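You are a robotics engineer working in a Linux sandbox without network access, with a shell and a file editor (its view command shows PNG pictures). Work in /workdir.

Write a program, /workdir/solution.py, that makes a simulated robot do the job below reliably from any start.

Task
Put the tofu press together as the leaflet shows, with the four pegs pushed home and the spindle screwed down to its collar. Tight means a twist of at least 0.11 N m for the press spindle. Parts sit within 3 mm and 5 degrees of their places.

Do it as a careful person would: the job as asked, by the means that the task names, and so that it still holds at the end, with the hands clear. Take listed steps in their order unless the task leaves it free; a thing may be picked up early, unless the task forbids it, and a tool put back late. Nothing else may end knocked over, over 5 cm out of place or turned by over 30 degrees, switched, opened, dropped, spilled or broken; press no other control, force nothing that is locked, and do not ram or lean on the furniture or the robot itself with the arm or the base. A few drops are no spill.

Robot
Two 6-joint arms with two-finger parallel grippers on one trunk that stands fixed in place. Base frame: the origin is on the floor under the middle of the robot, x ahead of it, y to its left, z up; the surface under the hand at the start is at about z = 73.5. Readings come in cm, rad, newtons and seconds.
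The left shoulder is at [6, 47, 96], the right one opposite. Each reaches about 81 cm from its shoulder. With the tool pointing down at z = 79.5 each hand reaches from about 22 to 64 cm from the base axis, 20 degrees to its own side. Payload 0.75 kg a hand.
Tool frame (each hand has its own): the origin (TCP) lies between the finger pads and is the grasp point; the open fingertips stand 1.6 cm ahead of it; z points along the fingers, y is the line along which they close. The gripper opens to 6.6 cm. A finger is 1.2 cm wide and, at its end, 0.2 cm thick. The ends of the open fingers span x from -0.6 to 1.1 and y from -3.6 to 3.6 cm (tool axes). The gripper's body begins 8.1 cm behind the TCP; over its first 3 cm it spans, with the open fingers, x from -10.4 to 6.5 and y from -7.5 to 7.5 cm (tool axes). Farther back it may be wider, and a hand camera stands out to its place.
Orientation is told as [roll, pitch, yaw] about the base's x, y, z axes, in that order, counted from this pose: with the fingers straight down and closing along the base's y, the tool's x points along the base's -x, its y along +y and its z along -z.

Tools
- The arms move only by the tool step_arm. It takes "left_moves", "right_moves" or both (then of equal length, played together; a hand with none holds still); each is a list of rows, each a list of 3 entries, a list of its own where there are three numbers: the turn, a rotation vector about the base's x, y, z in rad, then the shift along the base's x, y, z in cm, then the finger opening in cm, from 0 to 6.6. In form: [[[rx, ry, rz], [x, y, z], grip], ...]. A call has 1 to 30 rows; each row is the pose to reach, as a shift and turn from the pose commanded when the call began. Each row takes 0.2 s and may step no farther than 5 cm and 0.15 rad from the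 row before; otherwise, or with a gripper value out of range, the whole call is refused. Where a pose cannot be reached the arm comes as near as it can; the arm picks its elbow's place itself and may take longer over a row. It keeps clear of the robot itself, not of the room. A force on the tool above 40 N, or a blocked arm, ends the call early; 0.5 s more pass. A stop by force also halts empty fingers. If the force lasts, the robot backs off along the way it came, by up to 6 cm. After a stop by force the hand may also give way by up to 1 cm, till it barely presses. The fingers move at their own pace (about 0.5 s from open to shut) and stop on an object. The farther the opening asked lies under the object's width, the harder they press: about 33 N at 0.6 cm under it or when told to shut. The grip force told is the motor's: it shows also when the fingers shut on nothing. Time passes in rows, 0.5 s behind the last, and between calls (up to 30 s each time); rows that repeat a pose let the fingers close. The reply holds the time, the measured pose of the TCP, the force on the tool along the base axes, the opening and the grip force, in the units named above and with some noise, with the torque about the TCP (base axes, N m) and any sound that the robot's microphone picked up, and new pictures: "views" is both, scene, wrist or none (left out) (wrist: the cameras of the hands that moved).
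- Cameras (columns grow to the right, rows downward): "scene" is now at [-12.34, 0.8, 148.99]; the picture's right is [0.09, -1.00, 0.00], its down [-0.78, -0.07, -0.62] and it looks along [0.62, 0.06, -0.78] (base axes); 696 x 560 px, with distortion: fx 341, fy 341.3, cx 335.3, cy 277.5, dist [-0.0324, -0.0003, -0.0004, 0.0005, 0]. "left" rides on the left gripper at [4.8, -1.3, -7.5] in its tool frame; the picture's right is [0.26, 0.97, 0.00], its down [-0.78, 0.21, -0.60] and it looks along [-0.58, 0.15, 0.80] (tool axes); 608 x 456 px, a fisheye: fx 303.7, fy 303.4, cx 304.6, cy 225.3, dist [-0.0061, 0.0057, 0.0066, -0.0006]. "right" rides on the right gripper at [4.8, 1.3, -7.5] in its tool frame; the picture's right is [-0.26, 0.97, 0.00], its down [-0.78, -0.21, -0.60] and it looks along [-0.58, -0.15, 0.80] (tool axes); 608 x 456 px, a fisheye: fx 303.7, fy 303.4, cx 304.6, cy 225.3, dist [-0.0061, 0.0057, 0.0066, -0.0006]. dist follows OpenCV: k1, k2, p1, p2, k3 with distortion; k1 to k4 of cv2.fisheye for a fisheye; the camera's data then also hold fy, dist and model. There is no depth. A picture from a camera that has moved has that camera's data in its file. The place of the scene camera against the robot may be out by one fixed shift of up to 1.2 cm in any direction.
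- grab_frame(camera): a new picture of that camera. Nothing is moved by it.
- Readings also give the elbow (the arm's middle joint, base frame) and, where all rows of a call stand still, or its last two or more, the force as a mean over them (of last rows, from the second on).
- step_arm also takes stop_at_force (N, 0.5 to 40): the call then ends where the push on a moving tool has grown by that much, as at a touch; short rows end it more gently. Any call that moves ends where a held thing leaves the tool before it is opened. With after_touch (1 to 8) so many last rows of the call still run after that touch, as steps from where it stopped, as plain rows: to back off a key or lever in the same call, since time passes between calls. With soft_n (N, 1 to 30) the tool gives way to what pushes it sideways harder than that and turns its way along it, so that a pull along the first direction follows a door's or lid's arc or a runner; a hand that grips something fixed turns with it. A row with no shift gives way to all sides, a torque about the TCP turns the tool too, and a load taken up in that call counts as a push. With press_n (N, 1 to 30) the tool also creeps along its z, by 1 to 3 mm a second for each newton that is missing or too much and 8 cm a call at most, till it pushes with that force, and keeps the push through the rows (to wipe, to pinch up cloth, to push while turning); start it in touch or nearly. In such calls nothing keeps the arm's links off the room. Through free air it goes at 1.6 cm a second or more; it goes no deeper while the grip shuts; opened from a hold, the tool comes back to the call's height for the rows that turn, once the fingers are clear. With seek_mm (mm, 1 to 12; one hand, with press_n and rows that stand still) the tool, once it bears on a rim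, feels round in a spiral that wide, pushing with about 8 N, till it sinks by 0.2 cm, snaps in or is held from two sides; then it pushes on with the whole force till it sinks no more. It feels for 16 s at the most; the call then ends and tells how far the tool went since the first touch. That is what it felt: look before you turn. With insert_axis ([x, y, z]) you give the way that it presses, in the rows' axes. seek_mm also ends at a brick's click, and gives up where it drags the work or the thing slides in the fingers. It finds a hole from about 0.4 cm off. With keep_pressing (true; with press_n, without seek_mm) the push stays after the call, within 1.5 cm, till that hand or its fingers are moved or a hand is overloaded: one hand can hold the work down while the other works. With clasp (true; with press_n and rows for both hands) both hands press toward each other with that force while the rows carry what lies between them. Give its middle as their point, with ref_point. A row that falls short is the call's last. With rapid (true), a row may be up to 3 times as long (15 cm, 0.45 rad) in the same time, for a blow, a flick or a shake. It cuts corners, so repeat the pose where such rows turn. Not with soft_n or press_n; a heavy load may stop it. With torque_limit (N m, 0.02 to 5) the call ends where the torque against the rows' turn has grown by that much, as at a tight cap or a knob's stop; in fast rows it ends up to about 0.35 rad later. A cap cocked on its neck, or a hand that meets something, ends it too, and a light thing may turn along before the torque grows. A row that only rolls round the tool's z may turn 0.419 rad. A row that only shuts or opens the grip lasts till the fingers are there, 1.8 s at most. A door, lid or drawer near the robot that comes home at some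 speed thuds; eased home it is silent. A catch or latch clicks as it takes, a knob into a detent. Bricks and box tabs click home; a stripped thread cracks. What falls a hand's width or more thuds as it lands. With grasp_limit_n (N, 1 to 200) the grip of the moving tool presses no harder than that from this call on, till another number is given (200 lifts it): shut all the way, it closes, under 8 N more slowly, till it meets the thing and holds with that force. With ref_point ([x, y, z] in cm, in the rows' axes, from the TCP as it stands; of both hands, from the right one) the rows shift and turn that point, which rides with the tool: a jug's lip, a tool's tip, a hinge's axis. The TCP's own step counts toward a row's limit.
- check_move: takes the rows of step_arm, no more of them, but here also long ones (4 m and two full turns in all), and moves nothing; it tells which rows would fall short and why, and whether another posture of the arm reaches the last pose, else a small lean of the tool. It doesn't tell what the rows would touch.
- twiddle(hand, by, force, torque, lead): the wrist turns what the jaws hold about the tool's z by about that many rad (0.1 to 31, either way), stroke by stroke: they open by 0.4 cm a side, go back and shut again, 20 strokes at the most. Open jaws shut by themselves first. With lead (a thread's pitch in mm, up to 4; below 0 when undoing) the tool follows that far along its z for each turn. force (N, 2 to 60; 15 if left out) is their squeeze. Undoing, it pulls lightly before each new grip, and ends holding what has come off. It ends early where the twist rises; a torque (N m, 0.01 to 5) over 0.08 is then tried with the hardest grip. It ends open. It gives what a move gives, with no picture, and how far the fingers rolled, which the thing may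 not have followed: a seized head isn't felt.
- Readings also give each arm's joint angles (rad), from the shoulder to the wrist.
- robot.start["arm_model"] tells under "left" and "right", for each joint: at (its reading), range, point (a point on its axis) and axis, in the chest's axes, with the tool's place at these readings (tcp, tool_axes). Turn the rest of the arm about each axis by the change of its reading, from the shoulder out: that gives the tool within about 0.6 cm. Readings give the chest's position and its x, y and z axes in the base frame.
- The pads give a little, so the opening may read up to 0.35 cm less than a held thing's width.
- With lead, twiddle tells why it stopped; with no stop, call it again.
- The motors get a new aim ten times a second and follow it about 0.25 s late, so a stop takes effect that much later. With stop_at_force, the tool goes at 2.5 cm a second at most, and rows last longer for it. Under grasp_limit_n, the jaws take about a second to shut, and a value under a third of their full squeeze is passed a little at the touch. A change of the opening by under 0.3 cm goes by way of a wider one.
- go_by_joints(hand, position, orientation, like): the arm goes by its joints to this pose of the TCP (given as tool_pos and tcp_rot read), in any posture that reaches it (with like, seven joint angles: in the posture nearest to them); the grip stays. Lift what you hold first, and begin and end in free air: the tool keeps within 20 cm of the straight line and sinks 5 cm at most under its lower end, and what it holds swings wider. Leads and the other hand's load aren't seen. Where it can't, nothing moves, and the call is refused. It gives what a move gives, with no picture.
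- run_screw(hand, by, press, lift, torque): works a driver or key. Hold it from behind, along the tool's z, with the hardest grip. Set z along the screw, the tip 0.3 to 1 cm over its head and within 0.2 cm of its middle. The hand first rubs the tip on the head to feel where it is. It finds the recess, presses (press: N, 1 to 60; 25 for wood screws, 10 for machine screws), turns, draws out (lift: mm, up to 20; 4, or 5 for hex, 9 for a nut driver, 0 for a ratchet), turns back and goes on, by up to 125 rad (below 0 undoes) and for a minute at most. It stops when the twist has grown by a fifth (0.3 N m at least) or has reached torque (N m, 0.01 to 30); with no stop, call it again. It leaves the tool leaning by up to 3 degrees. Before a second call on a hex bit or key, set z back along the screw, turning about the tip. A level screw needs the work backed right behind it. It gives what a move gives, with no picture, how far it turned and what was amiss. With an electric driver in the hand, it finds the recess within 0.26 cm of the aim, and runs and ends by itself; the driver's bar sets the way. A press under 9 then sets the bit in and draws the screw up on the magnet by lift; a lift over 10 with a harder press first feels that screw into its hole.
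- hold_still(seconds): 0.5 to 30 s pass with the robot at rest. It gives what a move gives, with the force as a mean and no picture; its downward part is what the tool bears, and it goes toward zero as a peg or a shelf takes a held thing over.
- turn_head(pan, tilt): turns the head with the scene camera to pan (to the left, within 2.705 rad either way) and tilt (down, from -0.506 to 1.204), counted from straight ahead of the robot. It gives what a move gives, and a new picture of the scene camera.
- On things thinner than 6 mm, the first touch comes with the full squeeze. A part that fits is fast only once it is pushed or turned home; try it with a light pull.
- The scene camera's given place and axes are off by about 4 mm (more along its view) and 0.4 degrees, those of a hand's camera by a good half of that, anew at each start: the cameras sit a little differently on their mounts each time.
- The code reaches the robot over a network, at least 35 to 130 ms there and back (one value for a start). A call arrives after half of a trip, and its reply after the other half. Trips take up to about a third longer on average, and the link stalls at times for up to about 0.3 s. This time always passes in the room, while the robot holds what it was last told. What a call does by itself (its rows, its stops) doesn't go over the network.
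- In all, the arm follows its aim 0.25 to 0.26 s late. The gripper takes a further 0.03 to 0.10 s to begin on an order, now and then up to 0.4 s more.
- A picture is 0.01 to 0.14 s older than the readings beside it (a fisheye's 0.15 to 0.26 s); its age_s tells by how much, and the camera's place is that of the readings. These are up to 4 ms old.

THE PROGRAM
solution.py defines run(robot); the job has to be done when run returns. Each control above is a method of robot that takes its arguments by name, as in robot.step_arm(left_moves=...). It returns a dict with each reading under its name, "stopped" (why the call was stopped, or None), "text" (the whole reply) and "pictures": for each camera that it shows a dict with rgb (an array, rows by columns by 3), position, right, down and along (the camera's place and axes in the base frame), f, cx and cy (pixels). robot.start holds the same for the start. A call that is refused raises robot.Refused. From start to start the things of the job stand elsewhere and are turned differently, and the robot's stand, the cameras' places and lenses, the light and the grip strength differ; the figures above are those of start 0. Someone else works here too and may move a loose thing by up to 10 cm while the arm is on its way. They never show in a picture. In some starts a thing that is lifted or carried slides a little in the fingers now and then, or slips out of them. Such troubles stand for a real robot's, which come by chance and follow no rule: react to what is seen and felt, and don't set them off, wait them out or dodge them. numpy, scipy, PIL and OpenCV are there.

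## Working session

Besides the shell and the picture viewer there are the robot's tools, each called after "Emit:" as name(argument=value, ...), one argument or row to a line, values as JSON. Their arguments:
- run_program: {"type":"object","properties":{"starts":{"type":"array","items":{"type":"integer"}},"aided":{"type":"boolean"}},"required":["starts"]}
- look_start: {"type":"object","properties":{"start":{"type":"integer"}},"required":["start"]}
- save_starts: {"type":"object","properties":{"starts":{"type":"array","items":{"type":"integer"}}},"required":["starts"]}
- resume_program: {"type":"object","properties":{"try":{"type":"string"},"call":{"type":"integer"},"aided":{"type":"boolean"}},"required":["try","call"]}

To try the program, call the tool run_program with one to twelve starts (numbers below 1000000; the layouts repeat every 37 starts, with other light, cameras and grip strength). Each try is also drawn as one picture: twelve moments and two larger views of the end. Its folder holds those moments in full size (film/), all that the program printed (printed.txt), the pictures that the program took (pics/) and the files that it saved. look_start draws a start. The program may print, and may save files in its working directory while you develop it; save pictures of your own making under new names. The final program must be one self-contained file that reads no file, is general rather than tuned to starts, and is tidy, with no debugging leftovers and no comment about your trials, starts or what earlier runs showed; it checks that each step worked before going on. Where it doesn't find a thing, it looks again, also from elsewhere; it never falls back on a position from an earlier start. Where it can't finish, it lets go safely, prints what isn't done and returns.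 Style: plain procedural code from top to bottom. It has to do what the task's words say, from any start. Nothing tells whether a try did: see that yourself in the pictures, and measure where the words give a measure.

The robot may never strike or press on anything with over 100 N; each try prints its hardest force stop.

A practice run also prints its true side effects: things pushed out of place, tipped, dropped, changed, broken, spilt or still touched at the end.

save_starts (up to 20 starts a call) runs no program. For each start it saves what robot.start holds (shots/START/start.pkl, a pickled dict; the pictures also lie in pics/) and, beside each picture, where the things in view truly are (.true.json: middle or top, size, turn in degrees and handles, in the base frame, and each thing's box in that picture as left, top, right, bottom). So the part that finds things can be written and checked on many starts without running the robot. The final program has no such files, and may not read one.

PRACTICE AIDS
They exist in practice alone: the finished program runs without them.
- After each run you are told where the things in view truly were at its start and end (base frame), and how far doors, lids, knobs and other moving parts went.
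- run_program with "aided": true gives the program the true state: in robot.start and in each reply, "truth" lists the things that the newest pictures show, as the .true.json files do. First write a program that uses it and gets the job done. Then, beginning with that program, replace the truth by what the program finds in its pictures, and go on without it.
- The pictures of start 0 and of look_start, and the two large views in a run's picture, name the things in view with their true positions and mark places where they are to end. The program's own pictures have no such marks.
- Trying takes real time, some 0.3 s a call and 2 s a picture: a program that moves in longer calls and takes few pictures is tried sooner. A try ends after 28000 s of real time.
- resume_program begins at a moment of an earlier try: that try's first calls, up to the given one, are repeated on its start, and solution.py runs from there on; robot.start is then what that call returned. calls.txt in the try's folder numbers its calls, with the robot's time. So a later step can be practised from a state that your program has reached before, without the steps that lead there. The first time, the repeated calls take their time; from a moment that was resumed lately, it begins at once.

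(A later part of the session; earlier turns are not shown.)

```bash
cd /workdir; ls runs/007_start2 | head -30; grep -hE "PRINT|TEXT|END|JOB|GRIP" runs/007_start{0,7,10,2}/log.txt | cut -c1-210 | sed 's/ at \[.*tilt/ tilt/'; grep -c REGAIN runs/007*/log.txt
```

```text
calls.pkl
calls.txt
ck_150.pkl
ck_198.pkl
ck_25.pkl
ck_287.pkl
ck_389.pkl
ck_489.pkl
end.pkl
film
film.png
log.txt
p
pics
printed.txt
solution.py
  25   43.0 JOB left upright
  38   62.5 GRIP right upright 1 w 1.7 1.8 tilt 69 off [-0.06 -0.   -0.06  0.    0.   -0.  ]
  53   84.1 GRIP left upright 1 w 2.9 3.0 tilt 45 off [-0.01 -0.   -0.02  0.    0.    0.  ]
 101  128.7 JOB right upright
 114  145.3 GRIP right upright 2 w 2.9 3.0 tilt 30 off [-0.05  0.    0.05  0.   -0.    0.  ]
 146  177.1 JOB lower left peg
 158  193.5 PRINT lower left peg: the right hand missed the peg
 172  209.7 TEXT stops so far: 1, the hardest at 40 N
 172  209.7 TEXT stopped in row 1 (right hand): the force on the tool passed its limit at 40 N (the readings are from after the stop); the commanded pose is now the measured one
 172  209.7 PRINT lower left peg: the right hand missed the peg
 173  214.4 TEXT stops so far: 1, the hardest at 40 N
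 174  215.3 TEXT stops so far: 1, the hardest at 40 N
 176  216.8 TEXT stops so far: 1, the hardest at 40 N
 177  217.9 TEXT stops so far: 1, the hardest at 40 N
 178  219.3 TEXT stops so far: 1, the hardest at 40 N
 179  220.3 TEXT stops so far: 1, the hardest at 40 N
 180  221.2 TEXT stops so far: 1, the hardest at 40 N
 182  222.4 TEXT stops so far: 1, the hardest at 40 N
 183  223.7 TEXT stops so far: 1, the hardest at 40 N
 183  223.7 GRIP right peg 1 w 0.66 0.8 tilt 0 off [-0.01  0.    0.07  0.    0.    0.  ]
 184  225.1 TEXT stops so far: 1, the hardest at 40 N
 185  231.7 TEXT stops so far: 1, the hardest at 40 N
 186  236.8 TEXT stops so far: 1, the hardest at 40 N
 187  241.8 TEXT stops so far: 1, the hardest at 40 N
 188  242.6 TEXT stops so far: 1, the hardest at 40 N
 191  244.2 TEXT stops so far: 1, the hardest at 40 N
 192  245.3 TEXT stops so far: 1, the hardest at 40 N
 193  246.3 TEXT stops so far: 1, the hardest at 40 N
 194  247.7 TEXT stops so far: 1, the hardest at 40 N
 195  248.5 TEXT stops so far: 1, the hardest at 40 N
 198  249.9 TEXT stops so far: 1, the hardest at 40 N
 199  250.9 TEXT stops so far: 1, the hardest at 40 N
 200  252.2 TEXT stops so far: 1, the hardest at 40 N
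 201  253.2 TEXT stops so far: 1, the hardest at 40 N
 202  254.4 TEXT stops so far: 1, the hardest at 40 N
 202  254.4 GRIP left peg 1 w 1.43 1.6 tilt 47 off [ 0.08  0.   -0.03 -0.   -0.   -0.  ]
 203  255.7 TEXT stops so far: 1, the hardest at 40 N
 204  257.5 TEXT stops so far: 1, the hardest at 40 N
 205  262.3 TEXT stops so far: 1, the hardest at 40 N
 206  269.3 TEXT stops so far: 1, the hardest at 40 N
 207  270.9 TEXT stops so far: 1, the hardest at 40 N
 208  271.7 TEXT stops so far: 1, the hardest at 40 N
 211  273.3 TEXT stops so far: 1, the hardest at 40 N
 212  274.4 TEXT stops so far: 1, the hardest at 40 N
 213  275.4 TEXT stops so far: 1, the hardest at 40 N
 214  276.4 TEXT stops so far: 1, the hardest at 40 N
 215  277.2 TEXT stops so far: 1, the hardest at 40 N
 218  278.6 TEXT stops so far: 1, the hardest at 40 N
 219  279.6 TEXT stops so far: 1, the hardest at 40 N
 220  280.9 TEXT stops so far: 1, the hardest at 40 N
 221  281.7 TEXT stops so far: 1, the hardest at 40 N
 224  283.6 TEXT stops so far: 1, the hardest at 40 N
 225  285.0 TEXT stops so far: 1, the hardest at 40 N
 226  286.4 TEXT stops so far: 1, the hardest at 40 N
 227  287.8 TEXT stops so far: 1, the hardest at 40 N
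 228  289.2 TEXT stops so far: 1, the hardest at 40 N
 229  290.6 TEXT stops so far: 1, the hardest at 40 N
 230  291.4 TEXT stops so far: 1, the hardest at 40 N
 233  292.8 TEXT stops so far: 1, the hardest at 40 N
 234  294.1 TEXT stops so far: 1, the hardest at 40 N
 235  295.9 TEXT stops so far: 1, the hardest at 40 N
 236  296.7 TEXT stops so far: 1, the hardest at 40 N
 238  296.7 JOB lower right peg
 239  305.1 TEXT stops so far: 1, the hardest at 40 N
 240  305.9 TEXT stops so far: 1, the hardest at 40 N
 242  307.5 TEXT stops so far: 1, the hardest at 40 N
 243  308.5 TEXT stops so far: 1, the hardest at 40 N
 244  309.6 TEXT stops so far: 1, the hardest at 40 N
 245  310.6 TEXT stops so far: 1, the hardest at 40 N
 246  312.0 TEXT stops so far: 1, the hardest at 40 N
 247  312.8 TEXT stops so far: 1, the hardest at 40 N
 249  314.0 TEXT stops so far: 1, the hardest at 40 N
 250  315.0 TEXT stops so far: 1, the hardest at 40 N
 251  316.0 TEXT stops so far: 1, the hardest at 40 N
 252  317.1 TEXT stops so far: 2, the hardest at 41 N
 252  317.1 TEXT stopped in row 2 (right hand): the force on the tool passed its limit at 41 N (the readings are from after the stop); the commanded pose is now the measured one
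 252  317.1 PRINT lower right peg: the right arm was stopped: stopped in row 2 (right hand): the force on the tool passed its limit at 41 N (the readings are from after the stop); the commanded pose is now the 
 253  320.6 TEXT stops so far: 2, the hardest at 41 N
 254  321.5 TEXT stops so far: 2, the hardest at 41 N
 256  322.7 TEXT stops so far: 2, the hardest at 41 N
 257  323.7 TEXT stops so far: 2, the hardest at 41 N
 258  325.1 TEXT stops so far: 2, the hardest at 41 N
 259  326.1 TEXT stops so far: 2, the hardest at 41 N
 260  326.9 TEXT stops so far: 2, the hardest at 41 N
 262  328.1 TEXT stops so far: 2, the hardest at 41 N
 263  329.2 TEXT stops so far: 2, the hardest at 41 N
 264  330.2 TEXT stops so far: 2, the hardest at 41 N
 265  331.3 TEXT stops so far: 2, the hardest at 41 N
 266  332.5 TEXT stops so far: 2, the hardest at 41 N
 266  332.5 GRIP right peg 2 w 1.26 1.6 tilt 10 off [ 0.2  -0.01  0.29  0.    0.01 -0.  ]
 267  333.7 TEXT stops so far: 2, the hardest at 41 N
 268  337.9 TEXT stops so far: 2, the hardest at 41 N
 269  342.9 TEXT stops so far: 2, the hardest at 41 N
 270  343.7 TEXT stops so far: 2, the hardest at 41 N
 273  346.1 TEXT stops so far: 2, the hardest at 41 N
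 274  347.1 TEXT stops so far: 2, the hardest at 41 N
 275  348.2 TEXT stops so far: 2, the hardest at 41 N
 276  349.2 TEXT stops so far: 2, the hardest at 41 N
 277  350.0 TEXT stops so far: 2, the hardest at 41 N
 280  352.6 TEXT stops so far: 2, the hardest at 41 N
 281  353.6 TEXT stops so far: 2, the hardest at 41 N
 282  354.6 TEXT stops so far: 2, the hardest at 41 N
 283  355.6 TEXT stops so far: 2, the hardest at 41 N
 284  356.4 TEXT stops so far: 2, the hardest at 41 N
 287  358.2 TEXT stops so far: 2, the hardest at 41 N
 288  359.2 TEXT stops so far: 2, the hardest at 41 N
 289  360.2 TEXT stops so far: 2, the hardest at 41 N
 290  361.2 TEXT stops so far: 2, the hardest at 41 N
 291  362.0 TEXT stops so far: 2, the hardest at 41 N
 294  363.9 TEXT stops so far: 2, the hardest at 41 N
 295  364.9 TEXT stops so far: 2, the hardest at 41 N
 296  366.0 TEXT stops so far: 2, the hardest at 41 N
 297  367.0 TEXT stops so far: 2, the hardest at 41 N
 298  367.8 TEXT stops so far: 2, the hardest at 41 N
 301  369.9 TEXT stops so far: 2, the hardest at 41 N
 302  371.1 TEXT stops so far: 2, the hardest at 41 N
 303  372.5 TEXT stops so far: 2, the hardest at 41 N
 304  373.3 TEXT stops so far: 2, the hardest at 41 N
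 307  374.9 TEXT stops so far: 2, the hardest at 41 N
 310  377.0 TEXT stops so far: 2, the hardest at 41 N
 311  378.0 TEXT stops so far: 2, the hardest at 41 N
 312  379.0 TEXT stops so far: 2, the hardest at 41 N
 313  380.1 TEXT stops so far: 2, the hardest at 41 N
 314  380.9 TEXT stops so far: 2, the hardest at 41 N
 317  382.3 TEXT stops so far: 2, the hardest at 41 N
 318  383.4 TEXT stops so far: 2, the hardest at 41 N
 319  384.4 TEXT stops so far: 2, the hardest at 41 N
 320  385.4 TEXT stops so far: 2, the hardest at 41 N
 321  386.2 TEXT stops so far: 2, the hardest at 41 N
 324  387.7 TEXT stops so far: 2, the hardest at 41 N
 325  388.7 TEXT stops so far: 2, the hardest at 41 N
 326  389.8 TEXT stops so far: 2, the hardest at 41 N
 327  390.8 TEXT stops so far: 2, the hardest at 41 N
 328  391.6 TEXT stops so far: 2, the hardest at 41 N
 331  392.9 TEXT stops so far: 2, the hardest at 41 N
 332  394.0 TEXT stops so far: 2, the hardest at 41 N
 333  395.0 TEXT stops so far: 2, the hardest at 41 N
 334  396.1 TEXT stops so far: 2, the hardest at 41 N
 335  396.9 TEXT stops so far: 2, the hardest at 41 N
 338  398.3 TEXT stops so far: 2, the hardest at 41 N
 339  399.3 TEXT stops so far: 2, the hardest at 41 N
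 340  400.5 TEXT stops so far: 2, the hardest at 41 N
 341  401.3 TEXT stops so far: 2, the hardest at 41 N
 344  403.1 TEXT stops so far: 2, the hardest at 41 N
 345  404.6 TEXT stops so far: 2, the hardest at 41 N
 346  406.0 TEXT stops so far: 2, the hardest at 41 N
 347  407.4 TEXT stops so far: 2, the hardest at 41 N
 348  408.8 TEXT stops so far: 2, the hardest at 41 N
 349  409.8 TEXT stops so far: 2, the hardest at 41 N
 350  410.7 TEXT stops so far: 2, the hardest at 41 N
 353  412.0 TEXT stops so far: 2, the hardest at 41 N
 354  413.7 TEXT stops so far: 2, the hardest at 41 N
 355  415.5 TEXT stops so far: 2, the hardest at 41 N
 356  416.3 TEXT stops so far: 2, the hardest at 41 N
 358  416.3 JOB left slat
 359  420.9 TEXT stops so far: 2, the hardest at 41 N
 360  421.8 TEXT stops so far: 2, the hardest at 41 N
 362  423.1 TEXT stops so far: 2, the hardest at 41 N
 363  424.1 TEXT stops so far: 2, the hardest at 41 N
 364  425.6 TEXT stops so far: 2, the hardest at 41 N
 365  426.4 TEXT stops so far: 2, the hardest at 41 N
 367  427.6 TEXT stops so far: 2, the hardest at 41 N
 368  428.6 TEXT stops so far: 2, the hardest at 41 N
 369  429.6 TEXT stops so far: 2, the hardest at 41 N
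 370  430.8 TEXT stops so far: 2, the hardest at 41 N
 370  430.8 GRIP right slat 1 w 4.49 4.6 tilt 0 off [ 0.1   0.    0.04 -0.    0.    0.  ]
 371  432.2 TEXT stops so far: 2, the hardest at 41 N
 372  437.9 TEXT stops so far: 2, the hardest at 41 N
 373  442.2 TEXT stops so far: 2, the hardest at 41 N
 374  448.9 TEXT stops so far: 2, the hardest at 41 N
 375  450.9 TEXT stops so far: 2, the hardest at 41 N
 376  451.7 TEXT stops so far: 2, the hardest at 41 N
 379  453.5 TEXT stops so far: 2, the hardest at 41 N
 380  454.5 TEXT stops so far: 2, the hardest at 41 N
 381  455.9 TEXT stops so far: 2, the hardest at 41 N
 382  456.8 TEXT stops so far: 2, the hardest at 41 N
 385  458.1 TEXT stops so far: 2, the hardest at 41 N
 386  459.3 TEXT stops so far: 2, the hardest at 41 N
 386  459.3 GRIP left slat 1 w 4.49 4.6 tilt 107 off [-0.13  0.   -0.04  0.   -0.    0.  ]
 387  460.6 TEXT stops so far: 2, the hardest at 41 N
 388  462.4 TEXT stops so far: 2, the hardest at 41 N
 389  464.0 TEXT stops so far: 2, the hardest at 41 N
 390  465.5 TEXT stops so far: 2, the hardest at 41 N
 391  466.3 TEXT stops so far: 2, the hardest at 41 N
 394  467.9 TEXT stops so far: 2, the hardest at 41 N
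 395  469.3 TEXT stops so far: 2, the hardest at 41 N
 396  470.1 TEXT stops so far: 2, the hardest at 41 N
 399  471.5 TEXT stops so far: 2, the hardest at 41 N
 400  472.5 TEXT stops so far: 2, the hardest at 41 N
 401  473.5 TEXT stops so far: 2, the hardest at 41 N
 402  475.2 TEXT stops so far: 2, the hardest at 41 N
 402  475.2 GRIP right slat 1 w 4.49 4.6 tilt 78 off [-0.04 -0.   -0.01  0.   -0.    0.  ]
 403  476.5 TEXT stops so far: 2, the hardest at 41 N
 404  478.3 TEXT stops so far: 2, the hardest at 41 N
 405  481.6 TEXT stops so far: 2, the hardest at 41 N
 406  488.3 TEXT stops so far: 2, the hardest at 41 N
 407  492.6 TEXT stops so far: 2, the hardest at 41 N
 408  493.4 TEXT stops so far: 2, the hardest at 41 N
 411  495.5 TEXT stops so far: 2, the hardest at 41 N
 412  496.5 TEXT stops so far: 2, the hardest at 41 N
 413  497.9 TEXT stops so far: 2, the hardest at 41 N
 414  498.8 TEXT stops so far: 2, the hardest at 41 N
 417  500.2 TEXT stops so far: 2, the hardest at 41 N
 418  501.3 TEXT stops so far: 2, the hardest at 41 N
 419  502.3 TEXT stops so far: 2, the hardest at 41 N
 420  503.3 TEXT stops so far: 2, the hardest at 41 N
 421  505.2 TEXT stops so far: 2, the hardest at 41 N
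 421  505.2 GRIP left slat 1 w 4.49 4.6 tilt 69 off [-0.02  0.    0.01 -0.   -0.   -0.  ]
 422  506.5 TEXT stops so far: 2, the hardest at 41 N
 423  508.3 TEXT stops so far: 2, the hardest at 41 N
 424  514.1 TEXT stops so far: 2, the hardest at 41 N
 425  517.6 TEXT stops so far: 2, the hardest at 41 N
 426  518.4 TEXT stops so far: 2, the hardest at 41 N
 429  520.8 TEXT stops so far: 2, the hardest at 41 N
 430  522.3 TEXT stops so far: 2, the hardest at 41 N
 431  523.1 TEXT stops so far: 2, the hardest at 41 N
 434  524.6 TEXT stops so far: 2, the hardest at 41 N
 435  525.6 TEXT stops so far: 2, the hardest at 41 N
 436  526.6 TEXT stops so far: 2, the hardest at 41 N
 437  528.3 TEXT stops so far: 2, the hardest at 41 N
 437  528.3 GRIP right slat 1 w 4.49 4.6 tilt 102 off [ 0.05  0.   -0.03  0.   -0.    0.  ]
 438  529.6 TEXT stops so far: 2, the hardest at 41 N
 439  531.4 TEXT stops so far: 2, the hardest at 41 N
 440  533.4 TEXT stops so far: 2, the hardest at 41 N
 441  535.1 TEXT stops so far: 2, the hardest at 41 N
 442  535.9 TEXT stops so far: 2, the hardest at 41 N
 445  537.6 TEXT stops so far: 2, the hardest at 41 N
 446  539.0 TEXT stops so far: 2, the hardest at 41 N
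 447  539.8 TEXT stops so far: 2, the hardest at 41 N
 450  541.2 TEXT stops so far: 2, the hardest at 41 N
 451  542.2 TEXT stops so far: 2, the hardest at 41 N
 452  544.0 TEXT stops so far: 2, the hardest at 41 N
 452  544.0 GRIP left slat 1 w 4.49 4.6 tilt 65 off [ 0.03  0.   -0.03 -0.   -0.   -0.  ]
 453  546.1 TEXT stops so far: 2, the hardest at 41 N
 454  547.9 TEXT stops so far: 2, the hardest at 41 N
 455  554.7 TEXT stops so far: 2, the hardest at 41 N
 456  560.5 TEXT stops so far: 2, the hardest at 41 N
 457  561.5 TEXT stops so far: 2, the hardest at 41 N
 460  563.0 TEXT stops so far: 2, the hardest at 41 N
 461  564.1 TEXT stops so far: 2, the hardest at 41 N
 462  565.5 TEXT stops so far: 2, the hardest at 41 N
 463  566.3 TEXT stops so far: 2, the hardest at 41 N
 466  567.7 TEXT stops so far: 2, the hardest at 41 N
 467  568.7 TEXT stops so far: 2, the hardest at 41 N
 468  569.7 TEXT stops so far: 2, the hardest at 41 N
 469  570.7 TEXT stops so far: 2, the hardest at 41 N
 470  572.4 TEXT stops so far: 2, the hardest at 41 N
 470  572.4 GRIP right slat 1 w 4.49 4.6 tilt 75 off [ 0.01  0.   -0.03  0.   -0.    0.  ]
 471  573.9 TEXT stops so far: 2, the hardest at 41 N
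 472  575.7 TEXT stops so far: 2, the hardest at 41 N
 473  582.9 TEXT stops so far: 2, the hardest at 41 N
 474  584.3 TEXT stops so far: 2, the hardest at 41 N
 475  587.4 TEXT stops so far: 2, the hardest at 41 N
 476  588.3 TEXT stops so far: 2, the hardest at 41 N
 479  590.0 TEXT stops so far: 2, the hardest at 41 N
 480  591.2 TEXT stops so far: 2, the hardest at 41 N
 481  592.6 TEXT stops so far: 2, the hardest at 41 N
 482  593.4 TEXT stops so far: 2, the hardest at 41 N
 485  594.8 TEXT stops so far: 2, the hardest at 41 N
 486  595.9 TEXT stops so far: 2, the hardest at 41 N
 487  597.1 TEXT stops so far: 2, the hardest at 41 N
< truncated lines 279-570 >
... far: 3, the hardest at 40 N
 505  581.1 TEXT stops so far: 3, the hardest at 40 N
 506  582.1 TEXT stops so far: 3, the hardest at 40 N
 507  583.1 TEXT stops so far: 3, the hardest at 40 N
 508  584.1 TEXT stops so far: 3, the hardest at 40 N
 509  584.9 TEXT stops so far: 3, the hardest at 40 N
 512  586.2 TEXT stops so far: 3, the hardest at 40 N
 513  587.1 TEXT stops so far: 3, the hardest at 40 N
 514  588.1 TEXT stops so far: 3, the hardest at 40 N
 515  589.1 TEXT stops so far: 3, the hardest at 40 N
 516  589.9 TEXT stops so far: 3, the hardest at 40 N
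 519  591.4 TEXT stops so far: 3, the hardest at 40 N
 520  592.2 TEXT stops so far: 3, the hardest at 40 N
 523  593.5 TEXT stops so far: 3, the hardest at 40 N
 524  595.6 TEXT stops so far: 3, the hardest at 40 N
 525  597.4 TEXT stops so far: 3, the hardest at 40 N
 526  598.1 TEXT stops so far: 3, the hardest at 40 N
 528  598.1 END 6 wall 1899 cpu 45
  25   41.7 JOB left upright
  35   63.1 GRIP left upright 1 w 2.92 3.0 tilt 49 off [ 0.04  0.   -0.03  0.    0.   -0.  ]
  89  111.5 JOB right upright
  99  124.7 GRIP right upright 2 w 1.94 2.0 tilt 30 off [ 0.03 -0.    0.05  0.    0.   -0.  ]
 146  167.5 JOB lower left peg
 158  183.8 TEXT stops so far: 1, the hardest at 40 N
 158  183.8 TEXT stopped in row 1 (right hand): the force on the tool passed its limit at 40 N (the readings are from after the stop); the commanded pose is now the measured one
 158  183.8 PRINT lower left peg: the right hand missed the peg
 159  188.0 TEXT stops so far: 1, the hardest at 40 N
 160  188.8 TEXT stops so far: 1, the hardest at 40 N
 162  190.1 TEXT stops so far: 1, the hardest at 40 N
 163  191.4 TEXT stops so far: 1, the hardest at 40 N
 164  192.2 TEXT stops so far: 1, the hardest at 40 N
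 166  193.3 TEXT stops so far: 1, the hardest at 40 N
 167  194.3 TEXT stops so far: 1, the hardest at 40 N
 168  195.2 TEXT stops so far: 1, the hardest at 40 N
 169  196.2 TEXT stops so far: 1, the hardest at 40 N
 170  197.0 TEXT stops so far: 2, the hardest at 40 N
 170  197.0 TEXT stopped in row 1 (right hand): the force on the tool passed its limit at 40 N (the readings are from after the stop); the commanded pose is now the measured one
 170  197.0 PRINT lower left peg: the right hand missed the peg
 171  205.4 TEXT stops so far: 2, the hardest at 40 N
 172  207.4 TEXT stops so far: 2, the hardest at 40 N
 173  208.2 TEXT stops so far: 2, the hardest at 40 N
 175  209.5 TEXT stops so far: 2, the hardest at 40 N
 176  210.5 TEXT stops so far: 2, the hardest at 40 N
 177  211.5 TEXT stops so far: 2, the hardest at 40 N
 178  212.4 TEXT stops so far: 2, the hardest at 40 N
 179  213.8 TEXT stops so far: 2, the hardest at 40 N
 180  214.6 TEXT stops so far: 2, the hardest at 40 N
 182  215.7 TEXT stops so far: 2, the hardest at 40 N
 183  216.7 TEXT stops so far: 2, the hardest at 40 N
 184  217.6 TEXT stops so far: 2, the hardest at 40 N
 185  218.6 TEXT stops so far: 2, the hardest at 40 N
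 186  219.8 TEXT stops so far: 2, the hardest at 40 N
 186  219.8 GRIP right peg 1 w 0.65 0.8 tilt 20 off [-0.19  0.    0.01 -0.   -0.01  0.  ]
 187  221.2 TEXT stops so far: 2, the hardest at 40 N
 188  225.8 TEXT stops so far: 2, the hardest at 40 N
 189  231.9 TEXT stops so far: 2, the hardest at 40 N
 190  232.7 TEXT stops so far: 2, the hardest at 40 N
 193  234.1 TEXT stops so far: 2, the hardest at 40 N
 194  235.1 TEXT stops so far: 2, the hardest at 40 N
 195  236.4 TEXT stops so far: 2, the hardest at 40 N
 196  237.4 TEXT stops so far: 2, the hardest at 40 N
 197  238.2 TEXT stops so far: 2, the hardest at 40 N
 200  239.4 TEXT stops so far: 2, the hardest at 40 N
 201  240.8 TEXT stops so far: 2, the hardest at 40 N
 201  240.8 GRIP left peg 1 w 1.43 1.6 tilt 53 off [-0.04  0.    0.   -0.    0.   -0.  ]
 202  242.0 TEXT stops so far: 2, the hardest at 40 N
 203  243.8 TEXT stops so far: 2, the hardest at 40 N
 204  248.1 TEXT stops so far: 2, the hardest at 40 N
 205  251.3 TEXT stops so far: 2, the hardest at 40 N
 206  252.0 TEXT stops so far: 2, the hardest at 40 N
 209  253.3 TEXT stops so far: 2, the hardest at 40 N
 210  254.3 TEXT stops so far: 2, the hardest at 40 N
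 211  255.3 TEXT stops so far: 2, the hardest at 40 N
 212  256.2 TEXT stops so far: 2, the hardest at 40 N
 213  257.0 TEXT stops so far: 2, the hardest at 40 N
 216  258.3 TEXT stops so far: 2, the hardest at 40 N
 217  259.3 TEXT stops so far: 2, the hardest at 40 N
 218  260.3 TEXT stops so far: 2, the hardest at 40 N
 219  261.2 TEXT stops so far: 2, the hardest at 40 N
 220  262.0 TEXT stops so far: 2, the hardest at 40 N
 223  263.5 TEXT stops so far: 2, the hardest at 40 N
 224  264.5 TEXT stops so far: 2, the hardest at 40 N
 225  265.5 TEXT stops so far: 2, the hardest at 40 N
 226  266.2 TEXT stops so far: 2, the hardest at 40 N
 229  267.5 TEXT stops so far: 2, the hardest at 40 N
 230  268.5 TEXT stops so far: 2, the hardest at 40 N
 231  269.5 TEXT stops so far: 2, the hardest at 40 N
 232  270.2 TEXT stops so far: 2, the hardest at 40 N
 235  271.9 TEXT stops so far: 2, the hardest at 40 N
 236  273.3 TEXT stops so far: 2, the hardest at 40 N
 237  274.7 TEXT stops so far: 2, the hardest at 40 N
 238  276.1 TEXT stops so far: 2, the hardest at 40 N
 239  277.4 TEXT stops so far: 2, the hardest at 40 N
 240  278.4 TEXT stops so far: 2, the hardest at 40 N
 241  279.2 TEXT stops so far: 2, the hardest at 40 N
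 244  280.4 TEXT stops so far: 2, the hardest at 40 N
 245  282.7 TEXT stops so far: 2, the hardest at 40 N
 246  284.5 TEXT stops so far: 2, the hardest at 40 N
 247  285.3 TEXT stops so far: 2, the hardest at 40 N
 249  285.3 JOB lower right peg
 250  292.9 TEXT stops so far: 2, the hardest at 40 N
 251  293.7 TEXT stops so far: 2, the hardest at 40 N
 253  295.2 TEXT stops so far: 2, the hardest at 40 N
 254  296.2 TEXT stops so far: 2, the hardest at 40 N
 255  297.1 TEXT stops so far: 2, the hardest at 40 N
 256  298.1 TEXT stops so far: 2, the hardest at 40 N
 257  299.5 TEXT stops so far: 2, the hardest at 40 N
 258  300.5 TEXT stops so far: 2, the hardest at 40 N
 259  301.2 TEXT stops so far: 2, the hardest at 40 N
 261  302.3 TEXT stops so far: 2, the hardest at 40 N
 262  303.3 TEXT stops so far: 2, the hardest at 40 N
 263  304.3 TEXT stops so far: 2, the hardest at 40 N
 264  305.2 TEXT stops so far: 2, the hardest at 40 N
 265  306.2 TEXT stops so far: 3, the hardest at 40 N
 265  306.2 TEXT stopped in row 1 (right hand): the force on the tool passed its limit at 40 N (the readings are from after the stop); the commanded pose is now the measured one
 265  306.2 PRINT lower right peg: the right hand missed the peg
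 266  310.9 TEXT stops so far: 3, the hardest at 40 N
 267  311.6 TEXT stops so far: 3, the hardest at 40 N
 269  312.9 TEXT stops so far: 3, the hardest at 40 N
 270  313.9 TEXT stops so far: 3, the hardest at 40 N
 271  315.3 TEXT stops so far: 3, the hardest at 40 N
 272  316.2 TEXT stops so far: 3, the hardest at 40 N
 273  317.2 TEXT stops so far: 3, the hardest at 40 N
 274  318.2 TEXT stops so far: 3, the hardest at 40 N
 275  319.0 TEXT stops so far: 3, the hardest at 40 N
 277  320.1 TEXT stops so far: 3, the hardest at 40 N
 278  321.0 TEXT stops so far: 3, the hardest at 40 N
 279  322.0 TEXT stops so far: 3, the hardest at 40 N
 280  323.0 TEXT stops so far: 3, the hardest at 40 N
 281  324.1 TEXT stops so far: 3, the hardest at 40 N
 281  324.1 GRIP right peg 4 w 0.68 0.8 tilt 19 off [-0.1 -0.   0.4  0.   0.   0. ]
 282  325.5 TEXT stops so far: 3, the hardest at 40 N
 283  329.9 TEXT stops so far: 3, the hardest at 40 N
 284  334.7 TEXT stops so far: 3, the hardest at 40 N
 285  335.5 TEXT stops so far: 3, the hardest at 40 N
 288  336.9 TEXT stops so far: 3, the hardest at 40 N
 289  337.9 TEXT stops so far: 3, the hardest at 40 N
 290  339.3 TEXT stops so far: 3, the hardest at 40 N
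 291  340.0 TEXT stops so far: 3, the hardest at 40 N
 294  341.3 TEXT stops so far: 3, the hardest at 40 N
 295  342.2 TEXT stops so far: 3, the hardest at 40 N
 296  343.6 TEXT stops so far: 3, the hardest at 40 N
 296  343.6 GRIP left peg 4 w 1.43 1.6 tilt 77 off [-0.08  0.   -0.03  0.   -0.01  0.  ]
 297  344.8 TEXT stops so far: 3, the hardest at 40 N
 298  346.6 TEXT stops so far: 3, the hardest at 40 N
 299  350.7 TEXT stops so far: 3, the hardest at 40 N
 300  353.1 TEXT stops so far: 3, the hardest at 40 N
 301  353.8 TEXT stops so far: 3, the hardest at 40 N
 304  355.3 TEXT stops so far: 3, the hardest at 40 N
 305  356.3 TEXT stops so far: 3, the hardest at 40 N
 306  357.3 TEXT stops so far: 3, the hardest at 40 N
 307  358.3 TEXT stops so far: 3, the hardest at 40 N
 308  359.0 TEXT stops so far: 3, the hardest at 40 N
 311  360.3 TEXT stops so far: 3, the hardest at 40 N
 312  361.3 TEXT stops so far: 3, the hardest at 40 N
 313  362.3 TEXT stops so far: 3, the hardest at 40 N
 314  363.3 TEXT stops so far: 3, the hardest at 40 N
 315  364.0 TEXT stops so far: 3, the hardest at 40 N
 318  365.3 TEXT stops so far: 3, the hardest at 40 N
 319  366.3 TEXT stops so far: 3, the hardest at 40 N
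 320  367.3 TEXT stops so far: 3, the hardest at 40 N
 321  368.2 TEXT stops so far: 3, the hardest at 40 N
 322  369.0 TEXT stops so far: 3, the hardest at 40 N
 325  370.3 TEXT stops so far: 3, the hardest at 40 N
 326  371.3 TEXT stops so far: 3, the hardest at 40 N
 327  372.2 TEXT stops so far: 3, the hardest at 40 N
 328  373.2 TEXT stops so far: 3, the hardest at 40 N
 329  374.0 TEXT stops so far: 3, the hardest at 40 N
 332  375.5 TEXT stops so far: 3, the hardest at 40 N
 333  376.7 TEXT stops so far: 3, the hardest at 40 N
 334  377.8 TEXT stops so far: 3, the hardest at 40 N
 335  378.6 TEXT stops so far: 3, the hardest at 40 N
 338  380.3 TEXT stops so far: 3, the hardest at 40 N
 339  381.7 TEXT stops so far: 3, the hardest at 40 N
 340  383.0 TEXT stops so far: 3, the hardest at 40 N
 341  384.4 TEXT stops so far: 3, the hardest at 40 N
 342  385.8 TEXT stops so far: 3, the hardest at 40 N
 343  387.0 TEXT stops so far: 3, the hardest at 40 N
 344  387.7 TEXT stops so far: 3, the hardest at 40 N
 347  389.0 TEXT stops so far: 3, the hardest at 40 N
 348  390.2 TEXT stops so far: 3, the hardest at 40 N
 349  391.9 TEXT stops so far: 3, the hardest at 40 N
 350  392.7 TEXT stops so far: 3, the hardest at 40 N
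 352  392.7 JOB left slat
 353  400.1 TEXT stops so far: 3, the hardest at 40 N
 354  400.8 TEXT stops so far: 3, the hardest at 40 N
 356  402.1 TEXT stops so far: 3, the hardest at 40 N
 357  403.5 TEXT stops so far: 3, the hardest at 40 N
 358  404.2 TEXT stops so far: 3, the hardest at 40 N
 360  405.3 TEXT stops so far: 3, the hardest at 40 N
 361  406.3 TEXT stops so far: 3, the hardest at 40 N
 362  407.3 TEXT stops so far: 3, the hardest at 40 N
 363  408.2 TEXT stops so far: 3, the hardest at 40 N
 364  409.4 TEXT stops so far: 3, the hardest at 40 N
 364  409.4 GRIP left slat 2 w 4.49 4.6 tilt 40 off [ 0.07  0.   -0.04 -0.    0.    0.  ]
 365  410.6 TEXT stops so far: 3, the hardest at 40 N
 366  414.6 TEXT stops so far: 3, the hardest at 40 N
 367  417.9 TEXT stops so far: 3, the hardest at 40 N
 368  418.7 TEXT stops so far: 3, the hardest at 40 N
 371  420.4 TEXT stops so far: 3, the hardest at 40 N
 372  421.3 TEXT stops so far: 3, the hardest at 40 N
 373  422.3 TEXT stops so far: 3, the hardest at 40 N
 374  423.3 TEXT stops so far: 3, the hardest at 40 N
 375  424.1 TEXT stops so far: 3, the hardest at 40 N
 378  425.4 TEXT stops so far: 3, the hardest at 40 N
 379  426.4 TEXT stops so far: 3, the hardest at 40 N
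 380  427.4 TEXT stops so far: 3, the hardest at 40 N
 381  428.4 TEXT stops so far: 3, the hardest at 40 N
 382  429.1 TEXT stops so far: 3, the hardest at 40 N
 385  430.4 TEXT stops so far: 3, the hardest at 40 N
 386  431.4 TEXT stops so far: 3, the hardest at 40 N
 387  432.3 TEXT stops so far: 3, the hardest at 40 N
 388  433.3 TEXT stops so far: 3, the hardest at 40 N
 389  434.1 TEXT stops so far: 3, the hardest at 40 N
 392  435.3 TEXT stops so far: 3, the hardest at 40 N
 393  436.3 TEXT stops so far: 3, the hardest at 40 N
 394  437.1 TEXT stops so far: 3, the hardest at 40 N
 397  438.4 TEXT stops so far: 3, the hardest at 40 N
 398  439.6 TEXT stops so far: 3, the hardest at 40 N
 399  440.5 TEXT stops so far: 3, the hardest at 40 N
 400  441.3 TEXT stops so far: 3, the hardest at 40 N
 403  442.8 TEXT stops so far: 3, the hardest at 40 N
 404  443.6 TEXT stops so far: 3, the hardest at 40 N
 407  444.9 TEXT stops so far: 3, the hardest at 40 N
 408  446.9 TEXT stops so far: 3, the hardest at 40 N
 409  448.7 TEXT stops so far: 3, the hardest at 40 N
 410  449.5 TEXT stops so far: 3, the hardest at 40 N
 412  449.5 JOB right slat
 413  456.2 TEXT stops so far: 3, the hardest at 40 N
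 414  457.0 TEXT stops so far: 3, the hardest at 40 N
 415  457.0 PRINT right slat: the slat is no longer where it was
 416  462.1 TEXT stops so far: 3, the hardest at 40 N
 417  466.9 TEXT stops so far: 3, the hardest at 40 N
 418  467.7 TEXT stops so far: 3, the hardest at 40 N
 420  472.1 TEXT stops so far: 3, the hardest at 40 N
 421  472.9 TEXT stops so far: 3, the hardest at 40 N
 423  476.3 TEXT stops so far: 3, the hardest at 40 N
 424  477.0 TEXT stops so far: 3, the hardest at 40 N
 426  482.0 TEXT stops so far: 3, the hardest at 40 N
 427  482.7 TEXT stops so far: 3, the hardest at 40 N
 429  486.8 TEXT stops so far: 3, the hardest at 40 N
 430  487.6 TEXT stops so far: 3, the hardest at 40 N
 431  487.6 PRINT right slat: no hand can grip the slat
 431  487.6 PRINT right slat: no hand can grip the slat
 431  487.6 PRINT Not done: right slat
 431  487.6 END 5 wall 1578 cpu 44
  25   41.4 JOB left upright
  37   65.8 GRIP right upright 1 w 1.93 2.0 tilt 70 off [-0.05 -0.   -0.02 -0.   -0.   -0.  ]
 150  169.3 JOB right upright
 161  183.0 GRIP right upright 2 w 1.93 2.0 tilt 49 off [ 0.03  0.    0.05  0.    0.   -0.  ]
 198  221.5 JOB lower left peg
 211  239.6 GRIP right peg 1 w 0.42 0.8 tilt 0 off [-0.03 -0.   -0.05  0.    0.   -0.  ]
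 229  268.5 GRIP left peg 1 w 1.44 1.6 tilt 47 off [ 0.07 -0.   -0.06  0.    0.   -0.  ]
 287  324.9 JOB lower right peg
 299  343.4 GRIP right peg 2 w 0.66 0.8 tilt 0 off [ 0.05 -0.    0.08  0.    0.    0.  ]
 315  364.8 GRIP left peg 2 w 1.44 1.6 tilt 63 off [-0.02 -0.   -0.08 -0.    0.01  0.  ]
 389  435.3 JOB left slat
 400  450.3 GRIP right slat 1 w 4.48 4.6 tilt 39 off [-0.01 -0.    0.03 -0.   -0.01 -0.  ]
 489  528.6 JOB right slat
 504  548.9 GRIP right slat 2 w 4.48 4.6 tilt 9 off [ 0.09  0.    0.17 -0.    0.01  0.  ]
 523  579.9 GRIP left slat 2 w 4.48 4.6 tilt 100 off [-0.03  0.    0.05 -0.   -0.    0.  ]
 541  603.1 GRIP right slat 2 w 4.48 4.6 tilt 79 off [-0.    0.    0.07 -0.   -0.   -0.  ]
 631  683.3 END 6 wall 2188 cpu 46
runs/007_start0/log.txt:12
runs/007_start10/log.txt:6
runs/007_start2/log.txt:1
runs/007_start7/log.txt:1
```

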